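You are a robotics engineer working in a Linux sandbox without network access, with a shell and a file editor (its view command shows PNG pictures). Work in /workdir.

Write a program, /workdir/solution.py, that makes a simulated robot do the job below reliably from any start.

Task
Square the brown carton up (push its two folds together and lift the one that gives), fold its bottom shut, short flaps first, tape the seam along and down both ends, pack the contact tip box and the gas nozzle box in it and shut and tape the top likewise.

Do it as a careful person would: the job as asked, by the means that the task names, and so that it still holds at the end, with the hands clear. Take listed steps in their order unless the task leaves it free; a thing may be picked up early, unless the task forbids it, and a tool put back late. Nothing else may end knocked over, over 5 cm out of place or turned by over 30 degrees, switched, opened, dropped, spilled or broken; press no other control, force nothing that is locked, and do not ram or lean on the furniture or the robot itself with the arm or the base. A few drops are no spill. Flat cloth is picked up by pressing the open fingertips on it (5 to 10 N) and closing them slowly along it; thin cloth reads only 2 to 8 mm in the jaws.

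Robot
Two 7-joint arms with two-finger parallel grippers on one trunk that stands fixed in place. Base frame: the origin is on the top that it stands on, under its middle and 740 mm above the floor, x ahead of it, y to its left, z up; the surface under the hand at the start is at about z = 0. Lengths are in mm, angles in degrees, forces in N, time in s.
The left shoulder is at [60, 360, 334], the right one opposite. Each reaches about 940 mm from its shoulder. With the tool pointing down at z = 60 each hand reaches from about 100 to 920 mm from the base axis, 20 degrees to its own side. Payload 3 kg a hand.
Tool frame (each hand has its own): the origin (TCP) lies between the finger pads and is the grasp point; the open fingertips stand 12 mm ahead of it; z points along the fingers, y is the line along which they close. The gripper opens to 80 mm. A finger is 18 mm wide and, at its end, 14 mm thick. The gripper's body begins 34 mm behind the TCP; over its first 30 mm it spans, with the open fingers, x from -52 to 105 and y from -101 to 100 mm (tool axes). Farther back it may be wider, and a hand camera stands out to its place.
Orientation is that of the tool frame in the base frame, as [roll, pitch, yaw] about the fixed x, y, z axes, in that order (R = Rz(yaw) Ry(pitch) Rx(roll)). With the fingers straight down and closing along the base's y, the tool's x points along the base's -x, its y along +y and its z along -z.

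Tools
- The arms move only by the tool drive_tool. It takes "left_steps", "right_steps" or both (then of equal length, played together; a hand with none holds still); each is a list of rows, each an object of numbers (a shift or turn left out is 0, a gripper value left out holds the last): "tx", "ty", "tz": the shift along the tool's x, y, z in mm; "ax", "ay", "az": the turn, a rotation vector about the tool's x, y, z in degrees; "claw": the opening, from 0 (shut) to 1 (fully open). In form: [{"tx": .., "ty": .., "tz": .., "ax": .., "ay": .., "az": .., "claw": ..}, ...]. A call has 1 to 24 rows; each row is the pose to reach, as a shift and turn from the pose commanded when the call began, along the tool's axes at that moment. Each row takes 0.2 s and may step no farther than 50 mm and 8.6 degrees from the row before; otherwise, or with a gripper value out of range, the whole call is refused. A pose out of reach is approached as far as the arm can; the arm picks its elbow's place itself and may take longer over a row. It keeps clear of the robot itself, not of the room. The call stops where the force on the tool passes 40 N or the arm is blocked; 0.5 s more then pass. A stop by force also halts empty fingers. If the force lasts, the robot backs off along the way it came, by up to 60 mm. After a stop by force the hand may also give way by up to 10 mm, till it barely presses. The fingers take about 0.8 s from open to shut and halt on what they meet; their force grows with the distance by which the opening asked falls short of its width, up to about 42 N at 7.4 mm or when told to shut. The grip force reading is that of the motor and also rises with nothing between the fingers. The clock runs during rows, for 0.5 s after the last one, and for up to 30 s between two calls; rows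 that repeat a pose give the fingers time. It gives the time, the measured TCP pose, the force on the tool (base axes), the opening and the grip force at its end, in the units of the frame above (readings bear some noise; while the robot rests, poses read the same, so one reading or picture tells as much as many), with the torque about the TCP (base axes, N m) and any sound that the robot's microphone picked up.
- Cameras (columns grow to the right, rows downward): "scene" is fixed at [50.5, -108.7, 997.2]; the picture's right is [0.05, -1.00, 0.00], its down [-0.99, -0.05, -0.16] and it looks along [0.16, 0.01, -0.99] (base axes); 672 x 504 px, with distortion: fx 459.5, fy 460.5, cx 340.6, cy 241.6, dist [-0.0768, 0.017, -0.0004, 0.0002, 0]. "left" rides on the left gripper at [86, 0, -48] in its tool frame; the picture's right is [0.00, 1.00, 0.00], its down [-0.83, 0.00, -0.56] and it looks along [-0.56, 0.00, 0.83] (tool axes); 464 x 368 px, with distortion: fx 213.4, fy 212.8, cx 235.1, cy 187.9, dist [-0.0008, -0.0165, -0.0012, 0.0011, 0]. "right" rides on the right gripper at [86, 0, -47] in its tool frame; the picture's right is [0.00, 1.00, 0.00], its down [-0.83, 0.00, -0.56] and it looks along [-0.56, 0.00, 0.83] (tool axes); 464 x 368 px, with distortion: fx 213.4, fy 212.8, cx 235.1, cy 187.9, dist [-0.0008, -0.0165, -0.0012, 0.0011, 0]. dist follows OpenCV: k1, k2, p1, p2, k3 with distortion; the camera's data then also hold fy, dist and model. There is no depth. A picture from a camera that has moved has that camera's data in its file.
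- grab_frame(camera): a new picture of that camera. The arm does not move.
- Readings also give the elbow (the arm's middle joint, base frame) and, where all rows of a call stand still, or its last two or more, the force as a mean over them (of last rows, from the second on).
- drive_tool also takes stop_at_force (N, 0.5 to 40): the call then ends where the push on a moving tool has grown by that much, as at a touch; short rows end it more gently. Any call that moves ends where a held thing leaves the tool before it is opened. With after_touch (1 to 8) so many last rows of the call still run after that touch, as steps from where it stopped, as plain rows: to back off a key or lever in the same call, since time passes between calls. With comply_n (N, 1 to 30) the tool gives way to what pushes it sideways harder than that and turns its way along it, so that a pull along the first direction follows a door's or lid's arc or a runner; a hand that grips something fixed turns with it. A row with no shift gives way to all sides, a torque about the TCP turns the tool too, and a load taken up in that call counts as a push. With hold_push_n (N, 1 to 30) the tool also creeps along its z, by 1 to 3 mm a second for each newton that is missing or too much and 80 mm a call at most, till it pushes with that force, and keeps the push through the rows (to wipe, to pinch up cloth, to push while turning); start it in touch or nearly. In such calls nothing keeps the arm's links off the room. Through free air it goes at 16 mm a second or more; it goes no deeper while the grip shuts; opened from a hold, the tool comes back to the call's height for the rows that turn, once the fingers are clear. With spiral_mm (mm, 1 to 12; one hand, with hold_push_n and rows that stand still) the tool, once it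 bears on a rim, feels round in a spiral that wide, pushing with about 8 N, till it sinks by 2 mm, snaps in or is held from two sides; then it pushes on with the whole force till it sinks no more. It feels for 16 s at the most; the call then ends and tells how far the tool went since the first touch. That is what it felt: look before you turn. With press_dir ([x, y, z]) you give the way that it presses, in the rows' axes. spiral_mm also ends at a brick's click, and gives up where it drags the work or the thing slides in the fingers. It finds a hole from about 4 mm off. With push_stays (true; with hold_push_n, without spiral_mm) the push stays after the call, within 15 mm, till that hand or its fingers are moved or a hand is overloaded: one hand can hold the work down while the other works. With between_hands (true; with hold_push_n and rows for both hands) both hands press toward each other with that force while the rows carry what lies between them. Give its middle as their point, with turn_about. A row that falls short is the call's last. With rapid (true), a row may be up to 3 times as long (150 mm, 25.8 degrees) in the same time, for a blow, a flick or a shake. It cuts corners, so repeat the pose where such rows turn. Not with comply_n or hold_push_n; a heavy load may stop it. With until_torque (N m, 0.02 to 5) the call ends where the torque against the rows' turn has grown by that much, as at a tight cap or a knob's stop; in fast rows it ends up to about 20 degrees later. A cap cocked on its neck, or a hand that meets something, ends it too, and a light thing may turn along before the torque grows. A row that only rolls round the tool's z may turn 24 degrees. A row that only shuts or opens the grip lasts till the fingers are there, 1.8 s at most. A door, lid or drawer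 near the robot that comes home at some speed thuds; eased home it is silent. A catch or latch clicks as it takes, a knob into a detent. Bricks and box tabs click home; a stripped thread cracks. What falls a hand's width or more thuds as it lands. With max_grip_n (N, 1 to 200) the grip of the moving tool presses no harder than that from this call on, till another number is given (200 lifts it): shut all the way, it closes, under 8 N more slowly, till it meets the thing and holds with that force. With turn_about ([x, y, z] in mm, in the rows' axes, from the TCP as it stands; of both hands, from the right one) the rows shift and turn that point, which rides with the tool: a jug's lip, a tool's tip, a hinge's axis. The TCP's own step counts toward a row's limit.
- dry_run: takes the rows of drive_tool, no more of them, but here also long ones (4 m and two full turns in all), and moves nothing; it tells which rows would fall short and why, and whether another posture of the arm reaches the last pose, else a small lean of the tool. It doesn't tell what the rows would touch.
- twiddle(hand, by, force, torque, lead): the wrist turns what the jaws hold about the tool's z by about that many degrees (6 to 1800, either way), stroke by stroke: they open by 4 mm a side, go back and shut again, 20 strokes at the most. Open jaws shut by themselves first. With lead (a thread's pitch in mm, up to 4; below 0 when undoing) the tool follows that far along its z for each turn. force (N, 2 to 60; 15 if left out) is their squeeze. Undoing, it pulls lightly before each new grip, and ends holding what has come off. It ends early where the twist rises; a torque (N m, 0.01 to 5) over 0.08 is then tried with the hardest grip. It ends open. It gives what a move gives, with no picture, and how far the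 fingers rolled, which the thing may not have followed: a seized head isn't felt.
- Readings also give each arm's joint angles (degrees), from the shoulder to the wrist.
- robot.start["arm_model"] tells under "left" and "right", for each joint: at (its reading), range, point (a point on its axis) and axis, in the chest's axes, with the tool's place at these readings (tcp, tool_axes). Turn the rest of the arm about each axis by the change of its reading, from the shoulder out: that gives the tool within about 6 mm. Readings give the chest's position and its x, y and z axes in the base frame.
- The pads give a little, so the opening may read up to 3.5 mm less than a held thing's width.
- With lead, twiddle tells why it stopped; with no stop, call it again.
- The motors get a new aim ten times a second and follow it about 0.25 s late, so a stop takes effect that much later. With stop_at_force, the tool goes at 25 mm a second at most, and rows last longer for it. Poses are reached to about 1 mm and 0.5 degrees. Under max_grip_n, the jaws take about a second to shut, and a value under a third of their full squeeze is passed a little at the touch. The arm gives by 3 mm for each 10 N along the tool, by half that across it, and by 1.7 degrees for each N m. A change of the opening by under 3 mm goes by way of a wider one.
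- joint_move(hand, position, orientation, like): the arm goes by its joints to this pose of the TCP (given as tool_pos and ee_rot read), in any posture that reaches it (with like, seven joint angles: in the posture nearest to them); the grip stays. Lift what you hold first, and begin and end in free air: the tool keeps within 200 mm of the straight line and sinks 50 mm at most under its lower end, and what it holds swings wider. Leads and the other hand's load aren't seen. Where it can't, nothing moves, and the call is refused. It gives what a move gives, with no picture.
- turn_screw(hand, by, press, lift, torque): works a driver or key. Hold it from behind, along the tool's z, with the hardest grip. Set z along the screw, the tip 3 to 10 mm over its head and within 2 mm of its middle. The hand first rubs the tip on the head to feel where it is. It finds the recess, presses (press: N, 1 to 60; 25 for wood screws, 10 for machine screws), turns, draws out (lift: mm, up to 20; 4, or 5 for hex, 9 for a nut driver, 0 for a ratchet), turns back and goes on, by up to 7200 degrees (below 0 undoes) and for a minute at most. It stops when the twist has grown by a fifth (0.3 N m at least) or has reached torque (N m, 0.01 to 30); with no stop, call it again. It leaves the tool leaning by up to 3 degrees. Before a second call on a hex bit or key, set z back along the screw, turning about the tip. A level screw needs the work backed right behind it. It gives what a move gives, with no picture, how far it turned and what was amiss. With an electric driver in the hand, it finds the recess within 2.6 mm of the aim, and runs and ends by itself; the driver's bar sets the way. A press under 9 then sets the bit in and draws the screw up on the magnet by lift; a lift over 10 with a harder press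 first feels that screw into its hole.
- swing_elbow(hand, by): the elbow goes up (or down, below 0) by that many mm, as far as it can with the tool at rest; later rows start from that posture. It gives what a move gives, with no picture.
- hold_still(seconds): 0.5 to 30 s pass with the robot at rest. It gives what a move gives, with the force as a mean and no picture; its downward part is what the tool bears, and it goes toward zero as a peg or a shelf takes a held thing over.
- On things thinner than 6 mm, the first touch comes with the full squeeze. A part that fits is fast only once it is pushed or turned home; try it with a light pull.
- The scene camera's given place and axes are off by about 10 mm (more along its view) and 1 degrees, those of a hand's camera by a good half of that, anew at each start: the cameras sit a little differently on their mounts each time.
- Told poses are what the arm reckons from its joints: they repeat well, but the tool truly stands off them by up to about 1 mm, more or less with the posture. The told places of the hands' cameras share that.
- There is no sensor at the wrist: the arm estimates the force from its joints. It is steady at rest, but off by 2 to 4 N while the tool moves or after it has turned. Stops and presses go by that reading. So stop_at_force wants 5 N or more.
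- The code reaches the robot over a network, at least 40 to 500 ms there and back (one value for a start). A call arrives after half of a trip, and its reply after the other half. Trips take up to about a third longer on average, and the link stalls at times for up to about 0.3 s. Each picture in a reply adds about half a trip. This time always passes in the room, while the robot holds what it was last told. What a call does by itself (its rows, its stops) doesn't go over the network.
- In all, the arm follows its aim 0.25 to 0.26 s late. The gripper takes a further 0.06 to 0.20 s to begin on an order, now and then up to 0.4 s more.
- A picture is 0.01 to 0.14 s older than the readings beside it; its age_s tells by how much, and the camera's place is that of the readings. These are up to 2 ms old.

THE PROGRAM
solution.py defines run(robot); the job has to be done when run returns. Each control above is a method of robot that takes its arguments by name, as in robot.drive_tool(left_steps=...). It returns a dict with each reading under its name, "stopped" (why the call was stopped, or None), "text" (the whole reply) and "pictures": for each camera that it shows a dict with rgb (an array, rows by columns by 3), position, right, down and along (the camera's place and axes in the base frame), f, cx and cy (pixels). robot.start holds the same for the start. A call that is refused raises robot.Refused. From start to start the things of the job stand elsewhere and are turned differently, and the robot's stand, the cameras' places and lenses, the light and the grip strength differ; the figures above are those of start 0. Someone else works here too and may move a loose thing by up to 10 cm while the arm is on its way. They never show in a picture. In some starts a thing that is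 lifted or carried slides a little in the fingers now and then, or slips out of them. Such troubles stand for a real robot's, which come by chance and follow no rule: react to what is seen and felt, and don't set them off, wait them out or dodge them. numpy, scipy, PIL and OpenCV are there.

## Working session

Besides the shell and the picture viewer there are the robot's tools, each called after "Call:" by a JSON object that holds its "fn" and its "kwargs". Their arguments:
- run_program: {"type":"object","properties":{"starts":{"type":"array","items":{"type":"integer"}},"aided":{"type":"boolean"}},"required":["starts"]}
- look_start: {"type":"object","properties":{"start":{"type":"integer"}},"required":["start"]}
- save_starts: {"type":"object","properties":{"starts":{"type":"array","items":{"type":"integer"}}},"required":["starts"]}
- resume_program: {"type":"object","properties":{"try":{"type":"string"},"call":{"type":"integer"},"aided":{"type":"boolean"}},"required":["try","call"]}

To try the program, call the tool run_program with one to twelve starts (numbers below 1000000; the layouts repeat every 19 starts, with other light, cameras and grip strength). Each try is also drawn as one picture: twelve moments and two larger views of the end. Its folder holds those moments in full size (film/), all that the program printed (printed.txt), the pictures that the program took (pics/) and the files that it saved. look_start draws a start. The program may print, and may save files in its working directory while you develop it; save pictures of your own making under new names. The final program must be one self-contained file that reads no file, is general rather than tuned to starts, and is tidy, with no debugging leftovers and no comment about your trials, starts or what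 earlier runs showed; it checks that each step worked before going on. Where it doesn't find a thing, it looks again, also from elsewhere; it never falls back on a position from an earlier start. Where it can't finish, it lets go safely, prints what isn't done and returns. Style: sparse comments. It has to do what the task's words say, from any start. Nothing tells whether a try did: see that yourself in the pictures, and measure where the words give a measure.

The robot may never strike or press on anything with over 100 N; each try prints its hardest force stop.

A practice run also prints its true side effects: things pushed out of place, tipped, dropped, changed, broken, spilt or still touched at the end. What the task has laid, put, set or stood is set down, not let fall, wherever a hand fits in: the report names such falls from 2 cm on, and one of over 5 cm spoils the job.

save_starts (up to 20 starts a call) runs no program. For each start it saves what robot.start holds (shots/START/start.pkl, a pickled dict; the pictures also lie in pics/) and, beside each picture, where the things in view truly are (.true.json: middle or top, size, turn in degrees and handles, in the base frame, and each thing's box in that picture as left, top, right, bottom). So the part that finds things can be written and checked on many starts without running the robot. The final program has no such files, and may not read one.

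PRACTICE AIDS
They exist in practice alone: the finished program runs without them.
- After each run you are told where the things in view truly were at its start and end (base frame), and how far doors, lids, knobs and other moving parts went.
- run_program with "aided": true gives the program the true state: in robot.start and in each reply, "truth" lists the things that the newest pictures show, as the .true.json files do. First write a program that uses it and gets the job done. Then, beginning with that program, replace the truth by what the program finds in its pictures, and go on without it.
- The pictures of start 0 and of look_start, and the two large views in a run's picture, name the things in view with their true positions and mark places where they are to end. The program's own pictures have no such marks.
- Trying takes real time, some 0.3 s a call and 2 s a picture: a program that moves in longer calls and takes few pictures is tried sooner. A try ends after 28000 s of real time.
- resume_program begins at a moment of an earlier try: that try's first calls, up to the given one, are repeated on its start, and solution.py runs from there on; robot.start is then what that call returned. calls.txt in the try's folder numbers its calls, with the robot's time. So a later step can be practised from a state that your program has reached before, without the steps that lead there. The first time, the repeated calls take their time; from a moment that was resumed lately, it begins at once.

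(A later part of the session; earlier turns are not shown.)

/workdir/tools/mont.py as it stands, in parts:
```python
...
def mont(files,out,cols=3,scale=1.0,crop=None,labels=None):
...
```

```bash
cd /workdir; cat src/d_eyes.py src/e_job.py
```

```text
# ---------------------------------------------------------------- finding things

CARTON, GUN = 'brown carton', 'red tape gun'
BOXES = ('contact tip box', 'gas nozzle box')
SIZE = {BOXES[0]: (70, 45, 28), BOXES[1]: (90, 35, 35), GUN: (307, 125, 58), CARTON: (340, 233, 13)}
GUN_PARTS = [(33, 7, 106, 106, 56), (-88, -18, 130, 24, 44), (115, -35, 80, 56, 54)]
RIM = {'bottom up': 162, 'upright': 94}


def outline(name):
    return np.array([(x, y, 0) for x in (-1, -.5, 0, .5, 1) for y in (-1, 0, 1)]) * SIZE[name] / 2


class Eyes(Arms):
    def __init__(self, robot):
        super().__init__(robot)
        self.at, self.stance, self.flaps, self.bottom = {}, 'flat', np.zeros(4), 0
        self.work = place(300, 80, 90)

    def note(self, name, pose):
        size = SIZE[name]
        if name == CARTON and self.stance != 'flat':
            size = (208, 233, 148) if self.stance == 'lying' else (208, 148, RIM[self.stance] + 71 * cos(self.flaps.min()))
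        self.at[name] = pose
        parts = GUN_PARTS if name == GUN else [(0, 0, *size)]
        self.things[name] = [(pose @ tr(x, y, size[2] / 2), np.array(size) / 2) for x, y, *size in parts]

    def obstacles(self, but):
        """Points on the bench that belong to something else."""
        ring = np.c_[cos(np.arange(0, 360, 20)), sin(np.arange(0, 360, 20)), np.zeros(18)]
        points = [ring * 52] + [shoulder(a) * [1, 1, 0] + ring * 85 for a in ARMS] + [self.clutter]
        return np.vstack(points + [carry(self.at[n], outline(n)) for n in self.things if n != but])

    def on_bench(self, p, margin):
        return p[0] < self.edge - margin

    def view_script(self, arm, turn, far):
        T = self.at[CARTON]
        high = {'flat': 230, 'lying': 300, 'bottom up': 340, 'upright': 290}[self.stance]
        return [{arm: tr(T[:3, 3]) @ rz(SIDE[arm] * turn) @ down([far, 0, high], 180, -10), 'claw': 80}]

    def watch(self):
        """Looks at the carton from both sides."""
        for arm in sorted(ARMS, key=lambda a: np.linalg.norm(self.aim[a][:2, 3] - self.at[CARTON][:2, 3])):
            self.perform(self.view_script, [(arm, turn, far) for turn, far in ((60, 220), (45, 220), (75, 200), (45, 280))], 6)
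        if not self.spot(CARTON, 'scene', *ARMS):
            self.search(CARTON)
# ---------------------------------------------------------------- the job

TIP = (0, 0, 12)
UPRIGHT = np.array([[-1, 0, 0, 0], [0, 0, 1, 0], [0, 1, 0, 0], [0, 0, 0, 1.]])
GUN_BALLS = np.array([(33, 7, 29, 60), (95, -30, 29, 36), (140, -48, 29, 30), (-90, -18, 29, 22), (-135, -18, 29, 22)], float)


def arc(angle, bite=None):
    """A flap's free edge (inward, up) from its crease, pressed in a little while it stands steep."""
    r = 71 - (np.interp(angle, [0, 45, 70], [4.5, 1, 0]) if bite is None else bite)
    return r * sin(angle) - 2 * cos(angle) * (angle > 0), r * cos(angle) + 2 * sin(angle)


def gun_at(F, x, z, lean):
    """The tape gun with its roller's middle at (x, z) over the seam, set to be drawn toward -x."""
    return F @ tr(x, 0, z) @ rz(180) @ UPRIGHT @ rz(-lean) @ tr(-141, 50, -29)


def raised(T, dz):
    return tr(0, 0, dz) @ T


class Job(Eyes):
    def __init__(self, robot):
        super().__init__(robot)
        self.held, self.hold = {}, {}
        self.sink = 0

    def rest(self, arm):
        if np.abs(self.joints(arm) - REST).max() > 15:
            self.enter({arm: REST})

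    def back_off(self):
        """Lifts hands that are low, after a move that went wrong."""
        for arm in ARMS:
            T = self.pose(arm)
            if T[2, 3] < 260:
                self.aim[arm] = T
                self.drive(**{arm: [T @ tr(0, 0, -25), raised(T @ tr(0, 0, -25), 80)]}, step=15)

    def still(self, name, *cameras):
        """A check: looks at a thing again, and tells whether it is about where it was."""
        def check():
            before = self.at[name]
            return self.spot(name, *cameras) and all(np.less(gap(before, self.at[name]), (10, 6)))
        return check

    def settle(self, arm, depth):
        """A check: sets `sink` so that the hand, now bearing on something, is held back by that depth."""
        def check():
            self.sink += np.clip(depth - self.lag(arm)[2], -4, 4)
            return True
        return check

    # ---- carrying

    def pick_script(self, name, arm, hold, skew, opening):
        """The jaws may come at the thing askew; it turns square to them as they shut."""
        T = self.at[name] @ tr(hold[:3, 3]) @ skew @ tr(-hold[:3, 3]) @ hold

        def gripped():
            self.held[arm], self.hold[arm] = name, hold
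            if self.holding(arm):
                del self.things[name]
                self.set_load(arm)
                return True
        return [{arm: T @ tr(0, 0, -62), 'claw': opening}, self.still(name, arm), {arm: T @ tr(0, 0, -32), 'step': 15},
                {arm: T, 'step': 5}, {arm: T, 'claw': 0, 'dwell': 4}, gripped,
                {arm: raised(T, 20), 'step': 7}, {arm: raised(T, 62), 'step': 20}]

    def set_load(self, arm):
        name = self.held[arm]
        length, width, height = SIZE[name]
        B = GUN_BALLS if name == GUN else np.array([(s * length / 4, 0, height / 2, 28) for s in (1, -1)])
        self.load[arm] = np.c_[carry(inv(self.hold[arm]), B[:, :3]), B[:, 3]]

    def holding(self, arm):
        return abs(self.width(arm) - (22 if self.held[arm] == GUN else SIZE[self.held[arm]][1])) < 7

    def release(self, arm, opening):
        self.grip(arm, opening, dwell=3)
        self.held.pop(arm, None)
        self.load[arm] = []

    def take(self, name, arms, holds):
        """Picks a thing up with the best of these arms and holds."""
        opening = 55 if name == GUN else SIZE[name][1] + 26
        skews = [rx(r) @ rz(t) for r in (0, 10, -10) for t in (0, 12, -12, 24, -24)] if name == GUN else [rz(0), rz(12), rz(-12)]
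        for _ in range(5):
            arms = sorted(arms, key=lambda a: abs(np.linalg.norm((self.at[name][:3, 3] - shoulder(a))[:2]) - 480))
            for arm in ARMS:
                if np.linalg.norm(self.aim[arm][:3, 3] - self.at[name][:3, 3]) > 220 or len(arms) == 1 and arm not in arms:
                    self.rest(arm)
            done = self.perform(self.pick_script, [(name, a, h, s, opening) for s in skews for h in holds for a in arms], 7)
            if done and self.holding(done[1]):
                return done[1]
            for arm in list(self.held):
                self.release(arm, opening)
            if not self.spot(name, *ARMS):
                self.back_off()
                self.search(name)
        raise Trouble(f'could not pick up the {name}')

    def put_script(self, arm, spot):
        name, T = self.held.get(arm), spot @ self.hold[arm]

        def let_go():
            self.release(arm, self.width(arm) + 24)
            self.note(name, spot)
            return True
        return [{arm: raised(T, 62)}, lambda: self.check_hold(arm), {arm: raised(T, 18), 'step': 20},
                {arm: raised(T, -1), 'step': 4, 'stop_at_force': 12}, let_go, {arm: T @ tr(0, 0, -62), 'step': 20}]

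    def check_hold(self, arm):
        """Whether the hand still has its thing; measures how that lies in it."""
        if not self.holding(arm):
            return False
        self.hold[arm] = self.spot_hold(arm, self.held[arm], self.hold[arm])
        self.set_load(arm)
        return True

    def put(self, arm, spots):
        """Sets the held thing down on the best of these spots; False if it was lost on the way."""
        name = self.held[arm]
        if self.perform(self.put_script, [(arm, s) for s in spots], 7):
            return True
        self.release(arm, 80)
        self.back_off()
        self.search(name)
        return False

    def box_holds(self, name):
        return [rz(yaw) @ down([x, 0, SIZE[name][2] - 9], 0, tilt)
                for x, tilt in ((0, 0), (0, 15), (0, -12), (15, 30), (20, 45)) for yaw in (0, 180)]

    def gun_holds(self):
        return [down([x, -18, 30], yaw, tilt) for x, yaw, tilt in
                ((-52, 180, 20), (-52, 180, 5), (-55, 180, 35), (-52, 180, -5), (-52, 0, 5), (-62, 0, 15))]

    # ---- making room

    def in_way(self, name, pose):
        """Whether a thing there would stand where the carton is drawn along or worked on."""
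        corners = carry(pose, outline(name))
        sweep = [mix(self.at[CARTON], self.opening_place(), s) for s in np.linspace(.1, 1, 6)]
        return to_box(corners, tr(290, 40), [140, 390, 50]).min() < 0 or \
            min(to_box(corners, T, [170, 117, 50]).min() for T in sweep) < 10

    def spare_spots(self, name, xs, ys, yaws):
        """Vacant places out of the way, the roomiest and handiest first."""
        points, found = self.obstacles(name), []
        for spot in (place(x, y, yaw) for x in xs for y in ys for yaw in yaws):
            room = to_box(points, spot, np.array(SIZE[name]) / 2).min()
            if room > 30 and self.on_bench(spot[:3, 3], 60) and not self.in_way(name, spot):
                awkward = min(abs(np.linalg.norm(spot[:2, 3] - shoulder(a)[:2]) - 500) for a in ARMS)
                found.append((max(awkward, 120) / 3 - min(room, 75), spot))
        return [spot @ rz(turn) for _, spot in sorted(found, key=lambda f: f[0])[:10] for turn in (0, 180)]

    def clear_bench(self):
        for name in sorted(BOXES, key=lambda n: -self.at[n][0, 3]):
            for _ in range(3):
                if self.in_way(name, self.at[name]):
                    spots = self.spare_spots(name, range(0, 601, 30), range(-480, 481, 40), (0, 90))
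                    self.put(self.take(name, ARMS, self.box_holds(name)), spots)

    def pass_gun(self):
        """Brings a tape gun that lies on the right to where the left hand can take it."""
        for _ in range(3):
            if self.at[GUN][1, 3] > 0:
                return
            spots = self.spare_spots(GUN, range(400, 601, 30), range(240, 441, 40), (90, 70, 110))
            self.put(self.take(GUN, ['right'], self.gun_holds()), spots)
        raise Trouble('could not bring the tape gun over')

    def return_gun(self):
        for _ in range(3):
            self.spot(GUN, *ARMS)
            if all(np.less(gap(self.at[GUN], self.home), (38, 24))):
                return
            arm = 'left' if self.home[1, 3] > 0 else 'right'
            (hold, spot), *_ = self.select(lambda h, s: [{arm: raised(s @ h, 62)}, {arm: s @ h}],
                                           [(h, s) for s in self.near(self.home) for h in self.gun_holds()], 7)
            self.put(self.take(GUN, [arm], [hold]), [spot] + self.near(self.home))
        raise Trouble('could not put the tape gun back')

    @staticmethod
    def near(T):
        return [T] + [T @ place(x, y, turn) for x, y, turn in
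                      ((0, 20, 0), (0, -20, 0), (20, 0, 0), (-20, 0, 0), (15, 15, -12), (15, -15, 12), (15, 15, 12), (15, -15, -12))]

    # ---- squaring

    def opening_place(self):
        side = np.sign(heading(self.at[CARTON]))
        return place(min(297, self.edge - 65), -25 * side, 99 * side)

    def drag_way(self, goal):
        """The way for the flat carton that keeps it farthest from everything else."""
        start, points = self.at[CARTON], self.obstacles(CARTON)
        room = lambda T: to_box(points, T, [170, 117, 500]).clip(None, 25)
        had = np.minimum(room(start), room(goal))
        best = (np.inf, None)
        for k in range(60):
            via = mix(start, goal, self.rng.uniform(.2, .8)) @ place(*self.rng.normal(0, [1.5 * k, 1.5 * k, k / 2]))
            way = [mix(a, b, s) for a, b in ((start, via), (via, goal)) for s in np.linspace(.2, 1, 5)]
            cost = max((had - room(T)).max() for T in way) + (gap(start, via)[0] + gap(via, goal)[0]) / 15
            if cost < best[0] and self.on_bench(via[:3, 3], 50):
                best = (cost, via)
        return [T for T in (best[1], goal) if T is not None]

    def drag_script(self, way, arm, x, yaw, tilt):
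        at = lambda T, z: T @ down([x, 0, z - self.sink], yaw, tilt, (-9 * np.sign(tilt), 0, 12))
        start = self.at[CARTON]
        way = [mix(a, b, s) for a, b in zip([start] + way, way) for s in (.5, 1)]
        return [{arm: at(start, 150), 'claw': 80}, self.still(CARTON, arm, 'scene'), {arm: at(start, 28), 'step': 25},
                {arm: at(start, 11), 'step': 4}, self.settle(arm, 2.5), {arm: at(start, 11)}, self.settle(arm, 2.5),
                {arm: [at(T, 11) for T in way], 'step': 10, 'turn': 3}, {arm: at(way[-1], 130), 'step': 25}]

    def fetch_carton(self):
        for _ in range(5):
            goal = self.opening_place()
            miss = np.abs(self.at[CARTON][:2, 3] - goal[:2, 3])
            if miss[0] < 12 and miss[1] < 30 and gap(goal, self.at[CARTON])[1] < 6:
                return
            self.sink, way = 0, self.drag_way(goal)
            arms = sorted(ARMS, key=lambda a: SIDE[a] * self.at[CARTON][1, 3])
            self.rest(arms[1])
            variants = [(way, arms[0], x, yaw, 0) for x in (0, 50, -50, 100, -100) for yaw in (90, -90, 45, -45, 135, -135)]
            if self.perform(self.drag_script, variants):
                self.note(CARTON, goal)
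            self.watch()
        raise Trouble('could not draw the flat carton to the middle')

    def square_script(self, tube):
        """One hand stops a fold while the other presses the far fold toward it and carries it up and over."""
        flat = self.at[CARTON] @ tr(-70)
        lifter = 'left' if heading(flat) > 0 else 'right'
        stopper = OTHER[lifter]
        far = lambda C, x, z: C @ down([x, 0, z], 180, 8, (-9, 0, 12))
        near = lambda C, x, z, tilt=3: C @ down([x, 0, z + 18 * sin(tilt)], 0, -tilt, (-9, 0, 12))
        over = lambda a, dz=0: far(tube, 98.5 + 140 * cos(a), dz + 2 + 139 * sin(a))
        swing = {lifter: [], stopper: [], 'step': 6, 'turn': 2}
        for a, squeeze, tilt, z in ((2, 23, 3, 1), (6, 22, 3, 1), (12, 18, 3, 1), (20, 12, 3, 1), (30, 8, 5, 1), (45, 6, 10, 1),
                                    (60, 4, 17, 1), (72, 3, 24, 1), (84, 2, 33, 6), (96, 2, 38, 11)):
            C = mix(flat, tube, min(1, 1 - cos(a)))
            swing[lifter].append(far(C, 98.5 + 140 * cos(a) + 2 * sin(a) - squeeze / 2, 2 + 139 * sin(a)))
            swing[stopper].append(near(C, squeeze / 2 - 100 - 3 * sin(a), z, tilt))
        return [{lifter: far(flat, 258, 100), stopper: near(flat, -118, 100), 'claw': 80}, self.still(CARTON, *ARMS),
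                {lifter: far(flat, 256, 22), stopper: near(flat, -116, 16), 'step': 25},
                {lifter: far(flat, 255, 7), stopper: near(flat, -115, 1.5), 'step': 4},
                {lifter: far(flat, 238, 7), stopper: near(flat, -100, 1), 'step': 4}, swing,
                {lifter: over(102, -2), stopper: near(tube, -118, 14, 38), 'step': 4},
                {stopper: [near(tube, -155, 25, 35), near(tube, -185, 90, 25)], 'step': 15},
                {lifter: [over(a) for a in (112, 122, 128)], 'step': 8},
                {lifter: over(138), 'step': 3, 'stop_at_force': 15},
                {lifter: [over(a, (135 - a) / 2) for a in (125, 110, 90)] + [over(85, 60)], 'step': 8}]

    def square(self):
        for _ in range(4):
            self.fetch_carton()
            side = np.sign(heading(self.at[CARTON]))
            x = self.opening_place()[0, 3]
            done = self.perform(self.square_script, [(place(x, y * side, 90 * side),) for y in (45, 25)])
            if done:
                self.stance, self.bottom = 'lying', -side
                self.note(CARTON, place(*done[0][:2, 3], 90))
                self.watch()
                return
            self.back_off()
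            self.watch()
        raise Trouble('could not square the carton')

    # ---- turning over

    def roll_script(self, angle, grip, roll, lean):
        """Both hands take the carton by its ends and roll it about its length."""
        turns = np.linspace(0, angle, 1 + int(abs(angle)) // 15)
        a = np.abs(turns)
        if abs(angle) == 90:
            high = 74 * cos(a) + 116 * sin(a)
        else:
            high = np.maximum(74 * sin(a) + np.maximum(116 * cos(a), -50 * cos(a)), np.interp(a, [0, 90, 130, 180], [0, 118, 100, 0]))
        high[1:-1] += 12

        def hands(rows, out):
            def hand(arm, i):
                s = turns[i] / angle
                T = tr(30 * sin(180 * s), 0, high[i]) @ mix(self.at[CARTON], self.work, s) @ rx(turns[i]) @ tr(0, 0, grip) @ rx(roll)
                tilt = -15 * cos(roll + turns[i]) - lean * sin(roll + turns[i])
                return T @ rz(90 - 90 * SIDE[arm]) @ tr(104 + out + 9 * abs(sin(tilt))) @ ry(tilt - 90) @ tr(0, 0, -12)
            return {arm: [hand(arm, i) for i in rows] for arm in ARMS}
        return [dict({a: w[0] for a, w in hands([0], 35).items()}, claw=40), self.still(CARTON, 'scene'), dict(hands([0], 5), step=20),
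                dict(hands([0], -3.5), step=3), dict(hands(range(1, len(a) - 1), -3.5), step=15, turn=5),
                dict(hands([-1], -3.5), step=6, turn=3), dict(hands([-1], 4), step=4), dict(hands([-1], 35), step=20)]

    def turn_over(self):
        angle = 90 * self.bottom if self.stance == 'lying' else 180
        grip, rolls = {-90: (40, (-30, -20)), 90: (35, (-135, -125)), 180: (-13, (-165, -180))}[angle]
        variants = [(angle, grip, roll, lean) for roll in rolls for lean in (15, 25)]
        for _ in range(3):
            if self.perform(self.roll_script, variants):
                self.stance, self.flaps = 'upright' if angle == 180 else 'bottom up', np.zeros(4)
                self.note(CARTON, self.work)
                self.watch()
                return
            self.watch()
        raise Trouble('could not turn the carton over')

    # ---- flaps

    def rim(self):
        return self.at[CARTON] @ tr(0, 0, RIM[self.stance])

    def short_script(self, end, arm, side):
        def at(*a):
            inward, up = arc(*a)
            return self.rim() @ down([end * (102 - inward), side * 33, up - 4], -90 * side, 0, TIP)
        return [{arm: at(0, -35), 'claw': 0}, self.still(CARTON, OTHER[arm], 'scene'), {arm: at(0, -3), 'step': 20}, {arm: at(0), 'step': 3},
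                {arm: [at(a) for a in (10, 20, 30, 45, 60, 75, 90, 104)], 'step': 7},
                {arm: [at(80, 0), at(55, -5), at(35, -55)], 'step': 15}]

    def long_pose(self, side, x, tilts, angle, bite=None, out=0):
        inward, up = arc(angle, bite)
        tilt = np.interp(angle, [0, 30, 90], tilts)
        return self.rim() @ down([x, side * (72 - inward + out), up + 3 * sin(tilt)], -90 * side, -tilt, TIP)

    def first_long_script(self, side, arm):
        """One hand keeps both short flaps down till the long flap that the other folds has caught them."""
        holder = OTHER[arm]
        hold = lambda z, x=0: self.rim() @ down([x * SIDE[holder], -side * 35, z], 90 * side, 0, TIP)
        at = lambda *a: self.long_pose(side, 55 * SIDE[arm], (20, 35, 20), *a)
        return [{holder: hold(105), arm: at(0, -40, 70), 'claw': {holder: 80, arm: 0}},
                {holder: hold(45), 'step': 20}, {holder: hold(-1), 'step': 6},
                {arm: [at(0, -20), at(0, -3)], 'step': 20}, {arm: at(0), 'step': 3},
                {arm: [at(a) for a in (10, 20, 30)], 'step': 5},
                {holder: [hold(105), hold(130, 190)], 'step': 25},
                {arm: [at(a) for a in (45, 60, 75, 90)], 'step': 7},
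                {arm: [at(70, 0), at(45, -5), at(25, -50)], 'step': 15}]

    def second_long_script(self, side, arm, tilt):
        at = lambda *a: self.long_pose(side, 0, (tilt,) * 3, *a)
        return [{arm: at(0, -35), 'claw': 0}, self.still(CARTON, OTHER[arm], 'scene'), {arm: at(0, -3), 'step': 20}, {arm: at(0), 'step': 3},
                {arm: [at(a) for a in (10, 20, 30, 45, 60, 75, 90)], 'step': 7},
                {arm: [at(70, 0), at(45, -5), at(25, -50)], 'step': 15}]

    def fold(self):
        """Creases the flaps, each till it stays bent: the short ones, then the long ones."""
        for _ in range(9):
            f = self.flaps
            if f[:2].min() < 30:
                end = 1 if f[0] < 30 else -1
                done = self.perform(self.short_script, [(end, a, s) for a in ('right', 'left') for s in (-1, 1)])
                f[(1 - end) // 2] = 60 * bool(done)
            elif f[2:].max() < 22:
                done = self.perform(self.first_long_script, [(s, a) for s in (-1, 1) for a in ARMS])
                if done:
                    f[2 + (1 - done[0]) // 2] = 40
            elif f[2:].min() < 22:
                side = 1 if f[2] < 22 else -1
                done = self.perform(self.second_long_script, [(side, a, t) for a in ('right', 'left') for t in (10, 25)])
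                f[2 + (1 - side) // 2] = 40 * bool(done)
            else:
                return
            if not done:
                self.back_off()
            self.watch()
        raise Trouble('could not fold the flaps')

    # ---- taping

    def tape_script(self, tilt, yaw, lean):
        """The left hand draws the gun up one end, along the seam and down the other; the right holds the carton."""
        F = self.rim()
        gun = lambda *a: gun_at(F, *a) @ self.hold['left']
        seam = lambda y, z: F @ down([-45, y, z + 4.5], 0, -tilt, TIP)
        flap = lambda y, z: F @ down([40, y, z + 4.5], yaw, lean * sin(yaw), TIP)
        check = lambda: self.check_hold('left')
        return [{'left': gun(170, -30, 95), 'right': seam(0, 100)}, check, {'right': seam(0, 55), 'step': 20, 'claw': 80},
                {'right': seam(0, -3), 'step': 6}, {'left': gun(124, -48, 95), 'step': 12}, {'left': gun(110, -48, 95), 'step': 3},
                {'left': gun(110, 0, 95), 'step': 5},
                {'left': [gun(104 + 6 * cos(a), 2 + 11 * sin(a), 95 - a / 6) for a in (0, 30, 60, 90)], 'step': 3},
                {'left': gun(75, 11.5, 80), 'step': 6},
                {'right': [seam(0, 30), seam(150, 30), flap(150, 40)], 'step': 20}, check,
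                {'left': [gun(30, 11, 70), gun(-95, 10, 45)], 'step': 8, 'turn': 3},
                {'right': [flap(50, 40), flap(50, 12)], 'step': 20}, {'right': flap(50, -4), 'step': 4}, check,
                {'left': [gun(-104 - 7 * cos(a), 2 + 9 * sin(a), 40) for a in (90, 60, 30, 0)], 'step': 3},
                {'left': gun(-111, -48, 40), 'step': 5}, check,
                {'left': gun(-111, -48, 62), 'turn': 3}, check, {'left': gun(-140, -40, 62), 'step': 6}, check,
                {'left': gun(-160, 60, 65), 'step': 15}, {'right': flap(60, 90), 'step': 20}]

    def tape(self):
        for _ in range(3):
            self.take(GUN, ['left'], self.gun_holds()[:3])
            origin = self.at[GUN]
            done = self.perform(self.tape_script, [(t, y, l) for t in (30, 15) for y in (90, -90) for l in (25, 35)])
            self.flaps[:] = 90
            self.rest('right')
            self.put('left', self.near(origin))
            self.watch()
            if done:
                return
        raise Trouble('could not tape the seam')

    # ---- packing

    def pack_script(self, arm, x, yaw):
        T = self.rim() @ down([x, 0, 0], yaw)
        return [{arm: raised(T, 125)}, lambda: self.check_hold(arm), {arm: raised(T, 45), 'step': 12},
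                lambda: self.release(arm, self.width(arm) + 14) or True, {arm: raised(T, 125), 'step': 20}]

    def pack(self):
        for name, x in zip(BOXES, (-40, 40)):
            arm = self.take(name, ARMS, self.box_holds(name))
            self.rest(OTHER[arm])
            self.perform(self.pack_script, [(arm, x, yaw) for yaw in (90, -90)])
        self.watch()

    def steps(self):
        return [('find the things', self.survey), ('bring the tape gun over', self.pass_gun), ('make room', self.clear_bench),
                ('square the carton', self.square), ('stand it bottom up', self.turn_over), ('fold the bottom', self.fold),
                ('tape the bottom', self.tape), ('stand it upright', self.turn_over), ('pack the boxes', self.pack),
                ('fold the top', self.fold), ('tape the top', self.tape), ('put the tape gun back', self.return_gun)]
```

```bash
cd /workdir; cat tools/dev.py tools/layouts.py exp/all.sh exp/fake.py solution.py tools/vis0.py tools/last.py tools/mont.py; ls exp; ls runs | tail -5
```

```text
"""dev harness: loads src/*.py into one namespace, adds logging and truth"""
import sys,glob,os,time,threading,pickle
for _f in sorted(glob.glob('/workdir/src/[a-z]_*.py')): exec(compile(open(_f).read(),_f,'exec'))
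np.set_printoptions(precision=1,suppress=True,linewidth=200)
def guard(sec):
    def bite(): print('WATCHDOG',flush=True);os._exit(3)
    t=threading.Timer(sec,bite);t.daemon=True;t.start()
def log(s,arms,tag=''):
    r=s.now
    for a in arms:
        print(f"{r['time']:.0f} {tag}{a[0]} p{np.round(r[a+'_tool_pos']).astype(int)} lag{s.lag(a)} {gap(s.pose(a),s.aim[a])[1]:.1f}d F{np.round(s.force(a)).astype(int)} w{s.width(a):.0f} q{np.round(s.joints(a)).astype(int)}",(r['stopped'] or '')[:95],*[f'{k}:{v}' for k,v in r.items() if not k.startswith(('left','right','chest','time','text','stop','truth','pictures'))])
def patch():
    d0=Arms.drive;s0=Arms.swing;c0=Arms.select
    def drive(s,*a,**k):
        ok=d0(s,*a,**k);log(s,[x for x in ARMS if x in k],'' if ok else 'FAIL ');return ok
    def swing(s,arm,A,B):
        n=s.now;ok=s0(s,arm,A,B)
        if not ok:log(s,[arm],f'swing want{B.round()} ')
        return ok
    def select(s,write,v,*a):
        t=time.time();r=c0(s,write,v,*a);P=r[2]
        if write.__name__!='view_script':print(' >',write.__name__,[x for x in r[0] or() if not isinstance(x,(np.ndarray,list))],'%.0f'%r[1],*([] if P is None else [f"{a[0]}{p[0].round().astype(int)} m{leeway(p).min():.0f} c{s.clearance(a,p,True,len(P)==1).min():.0f}" for a,p in P.items()]),'%.1fs'%(time.time()-t))
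        return r
    Arms.drive,Arms.swing,Arms.select=drive,swing,select
class Truth:
    def __init__(s,robot):s.robot=robot;s.t={}
    def __call__(s,*cams,show=True):
        new={}
        for c in cams or('scene',):
            r=s.robot.grab_frame(camera=c)
            new.update({t['name'].replace('brown carton','c').replace(' flap','').replace('bottom','bot'):t for t in r.get('truth',[])})
        s.t=new
        if show:
            o=[f"{n[2:]}={t['now']:.0f}" for n,t in sorted(new.items()) if 'now' in t and(abs(t['now'])>.6) and n not in('c back wall','c right wall')]
            K=s.K()
            if K is not None:o.append(f"K{K[:3,3].round()} x{K[:3,0].round(2).tolist()} y{K[:3,1].round(2).tolist()}")
            o+=[str(t) for n,t in new.items() if 'tape' in n and 'gun' not in n]
            print('   T:','; '.join(o))
        return new
    def K(s):
        """square carton's frame (centre of the walls) from the parts in view"""
        M={'c':(0,0,-72),'c back wall':(0,0,72),'c left wall':(-102,0,0),'c right wall':(102,0,0)};A=[];B=[]
        for n,p in M.items():
            if n in s.t:A.append(p);B.append(s.t[n]['centre'])
        for w,p in(('front',(0,45.5,-72)),('back',(0,45.5,72)),('left',(-102,41.5,0)),('right',(102,41.5,0))):
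            for e,k in(('top',1),('bot',-1)):
                if f'c {w} {e}' in s.t:A.append(np.array(p)*[1,k,1]);B.append(s.t[f'c {w} {e}']['pivot'])
        if len(A)<3:return None
        A=np.array(A,float);B=np.array(B,float);R=Rotation.align_vectors(B-B.mean(0),A-A.mean(0))[0].as_matrix()
        T=np.eye(4);T[:3,:3]=R;T[:3,3]=B.mean(0)-R@A.mean(0);return T
class Fake:
    """kinematic stand-in for the robot"""
    class Refused(Exception):pass
    def __init__(s,n=7):
        s.start=pickle.load(open(f'/workdir/shots/{n}/start.pkl','rb'));s.q={a:np.array(s.start[a+'_joint angles'],float) for a in ARMS};s.t=0;s.w={a:80 for a in ARMS}
        s.T={a:frames(a,s.q[a])[7] for a in ARMS};s.start={**s.start,**s.out()}
    def out(s):
        r={'time':s.t,'stopped':None}
        for a in ARMS:
            T=frames(a,s.q[a])[7];r.update({a+'_tool_pos':T[:3,3],a+'_ee_rot':Rotation.from_matrix(T[:3,:3]).as_euler('xyz',degrees=True),a+'_joint angles':s.q[a],a+'_ft_force':[0,0,0],a+'_grip_width':s.w[a]})
        return r
    def joint_move(s,hand,position,orientation,like):
        s.t+=1.2+np.abs(s.q[hand]-like).max()/45;s.q[hand]=np.array(like);s.T[hand]=frames(hand,s.q[hand])[7];return s.out()
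    def drive_tool(s,**k):
        for a in ARMS:
            rows=k.get(a+'_steps')
            if rows:
                path=[s.T[a]@tr(d['tx'],d['ty'],d['tz'])@rot([d['ax'],d['ay'],d['az']]) for d in rows];P=track(a,s.q[a],path)[0]
                if leeway(P).min()<1:print('!!! LIMIT',a,P[leeway(P).argmin()].round())
                s.q[a]=P[-1];s.T[a]=path[-1];n=len(rows)
                if 'claw' in rows[-1]:s.w[a]=rows[-1]['claw']*80
        s.t+=.7+.2*n;return s.out()
    def grab_frame(s,camera):return {}
    def hold_still(s,seconds):return s.out()
def hand_parts(w):
    P={'body':(tr(0,0,-46),[22,101,12]),'body2':(tr(0,0,-82),[30,101,26]),'block':(tr(-40,0,-61),[12,17,19]),'cam':(tr(92,0,-60)@ry(-34),[12,12,12]),
       'stalk':(tr(57,0,-80)@ry(-25),[32,5,5]),'bump':(tr(-55,0,-126),[30,25,16])}
    for k in range(4):P[f'wrist{k}']=(tr(0,0,-135)@rz(22.5*k),[44,9,25]);P[f'link{k}']=(tr(0,0,-225)@rz(22.5*k),[51,10,65])
    for s in(1,-1):P[f'pad{s}']=(tr(0,s*(w/2+7),2),[9,7,10]);P[f'fin{s}']=(tr(0,s*(w/2+15),-21),[10,11,13])
    return P
def _pts(T,h):
    g=np.stack(np.meshgrid(*[np.linspace(-x,x,int(x/3)+2) for x in h]),-1).reshape(-1,3);return carry(T,g[(np.abs(g)>=np.array(h)-1e-6).any(1)])
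def nearest(A,B,n=2):
    o=[]
    for a,(Ta,ha) in A.items():
        p=None
        for b,(Tb,hb) in B.items():
            if np.linalg.norm(Ta[:3,3]-Tb[:3,3])>np.linalg.norm(ha)+np.linalg.norm(hb)+40:continue
            if p is None:p=_pts(Ta,ha)
            o.append((round(float(to_box(p,Tb,np.array(hb)).min())),a,b))
    return sorted(o)[:n]
def hand_at(T,w,skip=()):return {k:(T@A,h) for k,(A,h) in hand_parts(w).items() if not k.startswith(skip)}
def carton_parts(F,short=(0,0),long=(0,0),foot=0):
    """F at long pivots; flaps: +x,-x / +y,-y"""
    P={}
    for k,s in enumerate((1,-1)):
        P[f'swall{s}']=(F@tr(102*s,0,-47.5),[2,72,43.5]);P[f'lwall{s}']=(F@tr(0,72*s,-45.5),[102,2,45.5])
        P[f'sflap{s}']=(F@tr(102*s,0,-4)@ry(-s*short[k])@tr(0,0,35.5),[2,67,35.5]);P[f'lflap{s}']=(F@tr(0,72*s,0)@rx(s*long[k])@tr(0,0,35.5),[100,2,35.5])
    return P

class Spy:
    def __init__(s,r):s.r=r;s.start=r.start;s.Refused=r.Refused
    def __getattr__(s,n):
        f=getattr(s.r,n)
        def g(**k):
            try:return f(**k)
            except s.Refused as e:print('REFUSED',n,k.get('hand'),np.round(k.get('like',0)),e);raise
        return g
def true_hold(j,t,arm,hold):
    d=t(arm,show=False).get('red tape gun')
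    if d is None:print('no gun');return hold
    G=j.pose(arm)@inv(hold);c,h=carry(inv(G),[d['centre'],d['handles'][0]]);v=c-h
    D=tr(c[0],0,c[2])@ry(-np.degrees(np.arctan2(v[2],v[0])));print('  gun slip',c,'%.0f deg'%np.degrees(np.arctan2(v[2],v[0])),h)
    return inv(D)@hold

sys.path.insert(0,'/workdir/tools')
from layouts import layout
GUNS={1:(110,537,165),9:(246,475,180),10:(246,475,180),14:(246,475,180)}
EDGE={1:355,4:355,7:440}
def flat_from(t):
    d=t['brown carton inside'];return place(*d['top'][:2],d['yaw'])@tr(70)
def prior(j,n):
    """room and first places from the saved truth"""
    o=layout(n%19)
    for b in BOXES:j.note(b,place(*o[b]['centre'][:2],o[b]['yaw']))
    j.note(CARTON,flat_from(o))
    j.note(GUN,place(*o[GUN]['centre'][:2],o[GUN]['yaw']) if GUN in o else place(*GUNS[n%19]));j.home=j.at[GUN]
    j.clutter=np.zeros((0,3));j.edge=EDGE.get(n%19,430)
    if n%19 in(0,2,6,8,16):
        L=place(*o['leaflet']['centre'][:2],o['leaflet']['yaw']+90)
        j.room['leaflet']=(L@tr(0,0,128)@ry(36.2),np.array([5,210,160]));j.edge=750
        j.clutter=carry(L,[(x,y,0) for x in(-94,0) for y in range(-210,211,30)]);j.bounds=np.array([[-350,-735],[750,800.]])
    else:
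        j.bounds=np.array([[-280,-800],[800,700.]]);j.room['leaflet']=(tr(-230,200,128),np.array([100,220,128]))
    j.work=place(min(300,j.edge-82),80,90)
class Blind(Job):
    """believes its own notes: for the kinematic stand-in"""
    def survey(s):prior(s,s.n)
    def spot(s,name,*c):s.note(name,s.at[name]);return True
    def search(s,name):pass
    def spot_hold(s,arm,name,hold):return hold
    def holding(s,arm):return True
    def settle(s,arm,d):return lambda:True
class Aided(Job):
    """perceives through the truth, and keeps the pictures"""
    count=0
    def survey(s):prior(s,s.n)
    def shoot(s,what,cams,**more):
        pics,t={},{}
        for c in cams:
            r=s.robot.grab_frame(camera=c);pics[c]=r['pictures'][c];t.update({x['name']:x for x in r.get('truth',[])})
        s.count+=1
        pickle.dump(dict(what=what,pics=pics,truth=t,now={k:v for k,v in s.now.items() if k not in('pictures','truth')},at=dict(s.at),stance=s.stance,flaps=s.flaps.copy(),bottom=s.bottom,hold=dict(s.hold),held=dict(s.held),**more),open(f'look{s.count:03d}.pkl','wb'))
        return t
    def spot(s,name,*cams):
        t=s.shoot(name,cams);p=true_pose(t,name,s)
        if p is None:print('   unseen',name);s.note(name,s.at[name]);return True
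        s.note(name,p);print('   see',name,s.stance if name==CARTON else'',p[:2,3],'%.1f'%heading(p),s.flaps if name==CARTON else'',*[f"{k[13:]}={v['now']:.0f}" for k,v in t.items() if 'right wall' in k or 'left wall' in k])
        return True
    def search(s,name):s.spot(name,'scene',*ARMS)
    def spot_hold(s,arm,name,hold):
        d=s.shoot('hold',[arm]+(['scene'] if name==GUN else []),arm=arm).get(name)
        if d is None:print('   unseen',name);return hold
        G=s.pose(arm)@inv(hold)
        if name!=GUN:print('   slip',carry(inv(G),d['centre'])-[0,0,SIZE[name][2]/2]);return hold
        c,h=carry(inv(G),[d['centre'],d['handles'][0]]);v=c-h;a=np.degrees(np.arctan2(v[2],v[0]));print('   gun slip',c-[0,0,29],'%.0f deg'%a)
        return inv(tr(c[0],0,c[2])@ry(-a)@tr(0,0,-29))@hold if abs(c[0])+abs(c[2]-29)+abs(a)>3 else hold
def true_pose(t,name,s):
    if name!=CARTON:return place(*t[name]['centre'][:2],t[name]['yaw']) if name in t else None
    if s.stance=='flat':return flat_from(t) if 'brown carton inside' in t else None
    T=Truth(None);T.t={k.replace('brown carton','c').replace(' flap','').replace('bottom','bot'):v for k,v in t.items()};K=T.K()
    if K is None:return None
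    F=place(K[0,3],K[1,3],90+wrap(heading(K)-90,180))
    for k,v in t.items():
        if 'flap' in k and s.stance in RIM:
            p=carry(inv(F),v['pivot'])
            if p[2]>RIM[s.stance]-15:s.flaps[(0 if p[0]>0 else 1) if abs(p[0])>50 else(2 if p[1]>0 else 3)]=v['now']
    return F
def trial(robot,n,first=0,last=99,setup=None,limit=3000):
    guard(limit);patch();j=(Blind if isinstance(robot,Fake) else Aided)(Spy(robot));j.n=n
    if first:prior(j,n)
    if setup:setup(j)
    for name,step in j.steps()[first:last]:
        print('=====',name,'%.0f'%j.now['time'],flush=True);step()
    return j
import json,glob
def layout(n):
    o={}
    for f in sorted(glob.glob(f'/workdir/shots/{n}/pics/*.true.json')):
        d=json.load(open(f))
        for t in (d if isinstance(d,list) else d.get('things',d)): o.setdefault(t['name'],t)
    return o
if __name__=='__main__':
    for n in range(19):
        o=layout(n)
        print(n,*[f"{k.replace('brown carton','c').replace(' box','').replace('red tape ','')}({(t.get('centre')or t['top'])[0]:.0f},{(t.get('centre')or t['top'])[1]:.0f},{t.get('yaw',0):.0f})" for k,t in o.items() if 'flap' not in k and 'wall' not in k and k!='brown carton'])
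export OMP_NUM_THREADS=1; cd /workdir; (python3 exp/all.py $1 > /tmp/l.txt 2>&1 & python3 exp/all.py $2 > /tmp/r.txt 2>&1; wait); cat /tmp/l.txt /tmp/r.txt | sed 's/first_long/fl/g;s/second_long/sl/g;s/short/s/g'; date
import sys
exec(open('/workdir/solution.py').read())
run(Fake(int(sys.argv[1]) if len(sys.argv)>1 else 7))
exec(open('/workdir/tools/dev.py').read())
def run(robot):
    trial(robot,7,0,7,limit=1500)
import numpy as np, json, cv2
from PIL import Image
def load(p):
    c=json.load(open(p.replace('.png','.json')));c['rgb']=np.array(Image.open(p).convert('RGB'));return c
def project(c,P):
    P=np.asarray(P,float);d=P-np.array(c['position'])
    z=d@np.array(c['along']);x=d@np.array(c['right'])/z;y=d@np.array(c['down'])/z
    k1,k2,p1,p2,k3=c['dist'];r2=np.minimum(x*x+y*y,2.5);g=1+k1*r2+k2*r2*r2+k3*r2**3
    u=c['f']*(x*g+2*p1*x*y+p2*(r2+2*x*x))+c['cx'];v=c['fy']*(y*g+p1*(r2+2*y*y)+2*p2*x*y)+c['cy']
    return np.where(z>1,u,-1e4),np.where(z>1,v,-1e4)
def rect(c,T,xr,yr,s=4,grid=10):
    """plane T (4x4), columns x, rows -y"""
    xs=np.arange(xr[0],xr[1],1/s);ys=np.arange(yr[1],yr[0],-1/s);X,Y=np.meshgrid(xs,ys)
    P=T[:3,3]+X[...,None]*T[:3,0]+Y[...,None]*T[:3,1]
    u,v=project(c,P);im=cv2.remap(c['rgb'],u.astype('f4'),v.astype('f4'),cv2.INTER_CUBIC)
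    if grid:
        o=im.copy()
        for x in range(int(np.ceil(xr[0]/grid))*grid,xr[1],grid):
            k=int((x-xr[0])*s);cv2.line(o,(k,0),(k,len(ys)),(255,255,255),1)
            if x%(2*grid)==0:cv2.putText(im,str(x),(k+1,len(ys)-4),0,.4,(255,255,0))
        for y in range(int(np.ceil(yr[0]/grid))*grid,yr[1],grid):
            k=int((yr[1]-y)*s);cv2.line(o,(0,k),(len(xs),k),(255,255,255),1)
            if y%(2*grid)==0:cv2.putText(im,str(y),(2,k-1),0,.4,(255,255,0))
        im=cv2.addWeighted(im,.8,o,.2,0)
    return im
def plane(p,yaw):
    T=np.eye(4);a=np.radians(yaw);T[:2,:2]=[[np.cos(a),-np.sin(a)],[np.sin(a),np.cos(a)]];T[:3,3]=p;return T
#!/usr/bin/env python3
"""montage of a run's own pictures: last.py [run] [cols] [scale] [slice] [cam]"""
import sys,glob,os
sys.path.insert(0,'/workdir/tools')
from mont import mont
from PIL import Image
import numpy as np
a=sys.argv[1:]+['']*5
run=sorted(glob.glob('/workdir/runs/%s*'%('' if a[0] in('','-') else a[0])))[-1]
f=[x for x in sorted(glob.glob(run+'/pics/*.png'),key=lambda p:int(os.path.basename(p).split('_')[0])) if not os.path.basename(x).startswith('000') and a[4] in os.path.basename(x)]
if a[3]: f=eval('[f[i] for i in %s]'%a[3]) if a[3][0]=='[' else eval('f[%s]'%a[3])
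ims=[Image.open(x).convert('RGB') for x in f];h=min(i.height for i in ims)
ims=[np.array(i.resize((i.width*h//i.height,h),Image.LANCZOS)) for i in ims]
mont(ims,'/workdir/v/a.png',int(a[1] or 3),float(a[2] or 1),labels=[os.path.basename(x)[:-4] for x in f]);print(run,len(f))
import sys
from PIL import Image, ImageDraw
def mont(files,out,cols=3,scale=1.0,crop=None,labels=None):
    ims=[Image.open(f).convert('RGB') if isinstance(f,str) else Image.fromarray(f) for f in files]
    if crop: ims=[i.crop(crop) for i in ims]
    ims=[i.resize((int(i.width*scale),int(i.height*scale)),Image.LANCZOS) for i in ims]
    w=max(i.width for i in ims);h=max(i.height for i in ims)
    rows=(len(ims)+cols-1)//cols
    M=Image.new('RGB',(w*cols,h*rows))
    for k,i in enumerate(ims):
        d=ImageDraw.Draw(i); t=labels[k] if labels else (files[k][-40:] if isinstance(files[k],str) else str(k))
        d.rectangle((0,0,6*len(t)+4,12),fill='black'); d.text((2,0),t,fill='yellow')
        M.paste(i,((k%cols)*w,(k//cols)*h))
    M.save(out)
if __name__=='__main__':
    mont(sys.argv[4:],sys.argv[1],int(sys.argv[2]),float(sys.argv[3]))
all.py
all.sh
b_arms_old.py
e_job_old.py
fake.py
s1.py
s2.py
s3.py
s4.py
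s5.py
s6.py
s7.py
s8.py
t1.py
t2.py
t3.py
032_start7
033_start7
034_start7
035_start7
036_start7
```

```bash
cd /workdir; cat exp/all.py; python3 tools/layouts.py; cat runs/036_start7/printed.txt | cut -c1-200 | tail -30
```

```text
exec(open('/workdir/tools/dev.py').read())
guard(560)
import traceback
for n in map(int,sys.argv[1].split(',')):
    f=Fake(n);j=Blind(f);j.n=n;o=[];t0=time.time()
    s0=Arms.select
    def select(s,write,v,*a):
        r=s0(s,write,v,*a)
        if write.__name__!='view_script' or r[1]<5:o.append('%s%s:%.0f'%(write.__name__[:-7],''.join(a[0] for a in(r[2] or'')),r[1]))
        return r
    j.select=lambda *a:select(j,*a)
    try:
        for name,step in j.steps():step();o.append('|')
    except Trouble as e:o.append('TROUBLE '+str(e))
    print(n,*o,'sim %.0f cpu %.0f'%(f.t,time.time()-t0),flush=True)
0 contact tip(228,131,-118) c inside(127,-211,-65) gas nozzle(312,36,96) leaflet(545,-143,-84) gun(150,-508,-9)
1 contact tip(249,-139,136) c inside(287,109,87) gas nozzle(96,-111,31)
2 contact tip(312,47,60) c inside(130,-124,-92) gas nozzle(349,-90,-96) leaflet(572,-322,-98) drive roller(695,300,-90) gun(134,-580,-11)
3 contact tip(307,-217,133) c inside(236,153,64) gas nozzle(134,-209,-84) gun(245,492,174)
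4 contact tip(37,-188,-147) c inside(156,154,62) gas nozzle(270,-17,-16) gun(110,537,165)
5 contact tip(371,-207,156) c inside(355,235,111) gas nozzle(309,28,-4) gun(285,554,176)
6 contact tip(120,59,112) c inside(172,-194,-116) gas nozzle(283,-13,-110) leaflet(556,-264,-79) gun(144,-545,13)
7 contact tip(154,-220,167) c inside(196,168,21) gas nozzle(101,-29,-88) gun(246,475,180)
8 contact tip(357,13,70) c inside(59,-186,-84) gas nozzle(130,36,38) leaflet(555,-158,-104) gun(139,-520,3)
9 contact tip(382,-134,-35) c inside(305,150,90) gas nozzle(102,-154,-19)
10 contact tip(321,-71,16) c inside(305,150,90) gas nozzle(297,-202,-71)
11 contact tip(373,-3,147) c inside(351,164,74) gas nozzle(274,-155,-123) gun(258,488,-178)
12 contact tip(378,-155,23) c inside(194,160,10) gas nozzle(146,-80,-98) gun(246,475,180)
13 contact tip(359,-116,-52) c inside(308,282,155) gas nozzle(276,11,128) gun(322,507,170)
14 contact tip(320,-85,-31) c inside(305,150,90) gas nozzle(245,-174,23)
15 contact tip(378,-6,-32) c inside(274,190,117) gas nozzle(153,-47,148) gun(235,488,178)
16 contact tip(147,63,-116) c inside(124,-170,-85) gas nozzle(271,117,-178) leaflet(555,-249,-86) gun(125,-587,-10)
17 contact tip(297,-134,-72) c inside(365,84,163) gas nozzle(420,-169,137) gun(308,404,161)
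18 contact tip(171,-107,162) c inside(282,134,94) gas nozzle(314,-93,44) gun(317,462,166)
39 swing want[ 52.  21.  50. 129. -65.  77. -34.] l p[290 -56 197] lag[0. 0. 0.] 0.0d F[ 0 -1  0] w45 q[ 43  22  38 122 -57  91 -14] 
REFUSED joint_move left [ 44.  45.  64. 121. -67.  82. -47.] it found no way there; nothing moved
REFUSED joint_move left [ 43.  33.  51. 122. -62.  86. -31.] it found no way there; nothing moved
41 FAIL l p[289 -57 197] lag[0. 0. 0.] 0.0d F[ 0 -1  0] w45 q[ 43  22  38 122 -57  91 -14] 
41 swing want[ 43.  33.  51. 122. -62.  86. -31.] l p[289 -57 197] lag[0. 0. 0.] 0.0d F[ 0 -1  0] w45 q[ 43  22  38 122 -57  91 -14] 
41 swing want[ 44.  45.  64. 121. -67.  82. -47.] l p[289 -57 197] lag[0. 0. 0.] 0.0d F[ 0 -1  0] w45 q[ 43  22  38 122 -57  91 -14] 
REFUSED joint_move left [ 48.  43.  63. 123. -82.  76. -47.] it found no way there; nothing moved
44 FAIL l p[192 -86 155] lag[0. 0. 0.] 0.0d F[ 0 -1  2] w45 q[ 52  34  46 122 -69 103 -30] 
44 swing want[ 48.  43.  63. 123. -82.  76. -47.] l p[192 -86 155] lag[0. 0. 0.] 0.0d F[ 0 -1  2] w45 q[ 52  34  46 122 -69 103 -30] 
Traceback (most recent call last):
  File "solution.py", line 3, in run
    trial(robot,7,0,7,limit=1500)
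    ~~~~~^^^^^^^^^^^^^^^^^^^^^^^^
  File "<string>", line 184, in trial
  File "/workdir/src/e_job.py", line 164, in clear_bench
    self.put(self.take(name, ARMS, self.box_holds(name)), spots)
    ~~~~~~~~^^^^^^^^^^^^^^^^^^^^^^^^^^^^^^^^^^^^^^^^^^^^^^^^^^^^
  File "/workdir/src/e_job.py", line 125, in put
    if self.perform(self.put_script, [(arm, s) for s in spots], 7):
       ~~~~~~~~~~~~^^^^^^^^^^^^^^^^^^^^^^^^^^^^^^^^^^^^^^^^^^^^^^^
  File "/workdir/src/b_arms.py", line 216, in perform
    self.enter({a: P[0] for a, P in plan.items()})
    ~~~~~~~~~~^^^^^^^^^^^^^^^^^^^^^^^^^^^^^^^^^^^^
  File "/workdir/src/b_arms.py", line 188, in enter
    raise Trouble(f'no free way for the {arm} arm')
<run_path>.Trouble: no free way for the left arm
```

```bash
cd /workdir; ls shots/7/pics; python3 - <<'E'
import sys;sys.path.insert(0,'tools')
from mont import mont
mont([f'shots/{n}/pics/000_scene.png' for n in (0,2,16,1,7,11)],'v/a.png',3,.9)
E
```

```text
000_left.json
000_left.png
000_left.true.json
000_right.json
000_right.png
000_right.true.json
000_scene.json
000_scene.png
000_scene.true.json
```

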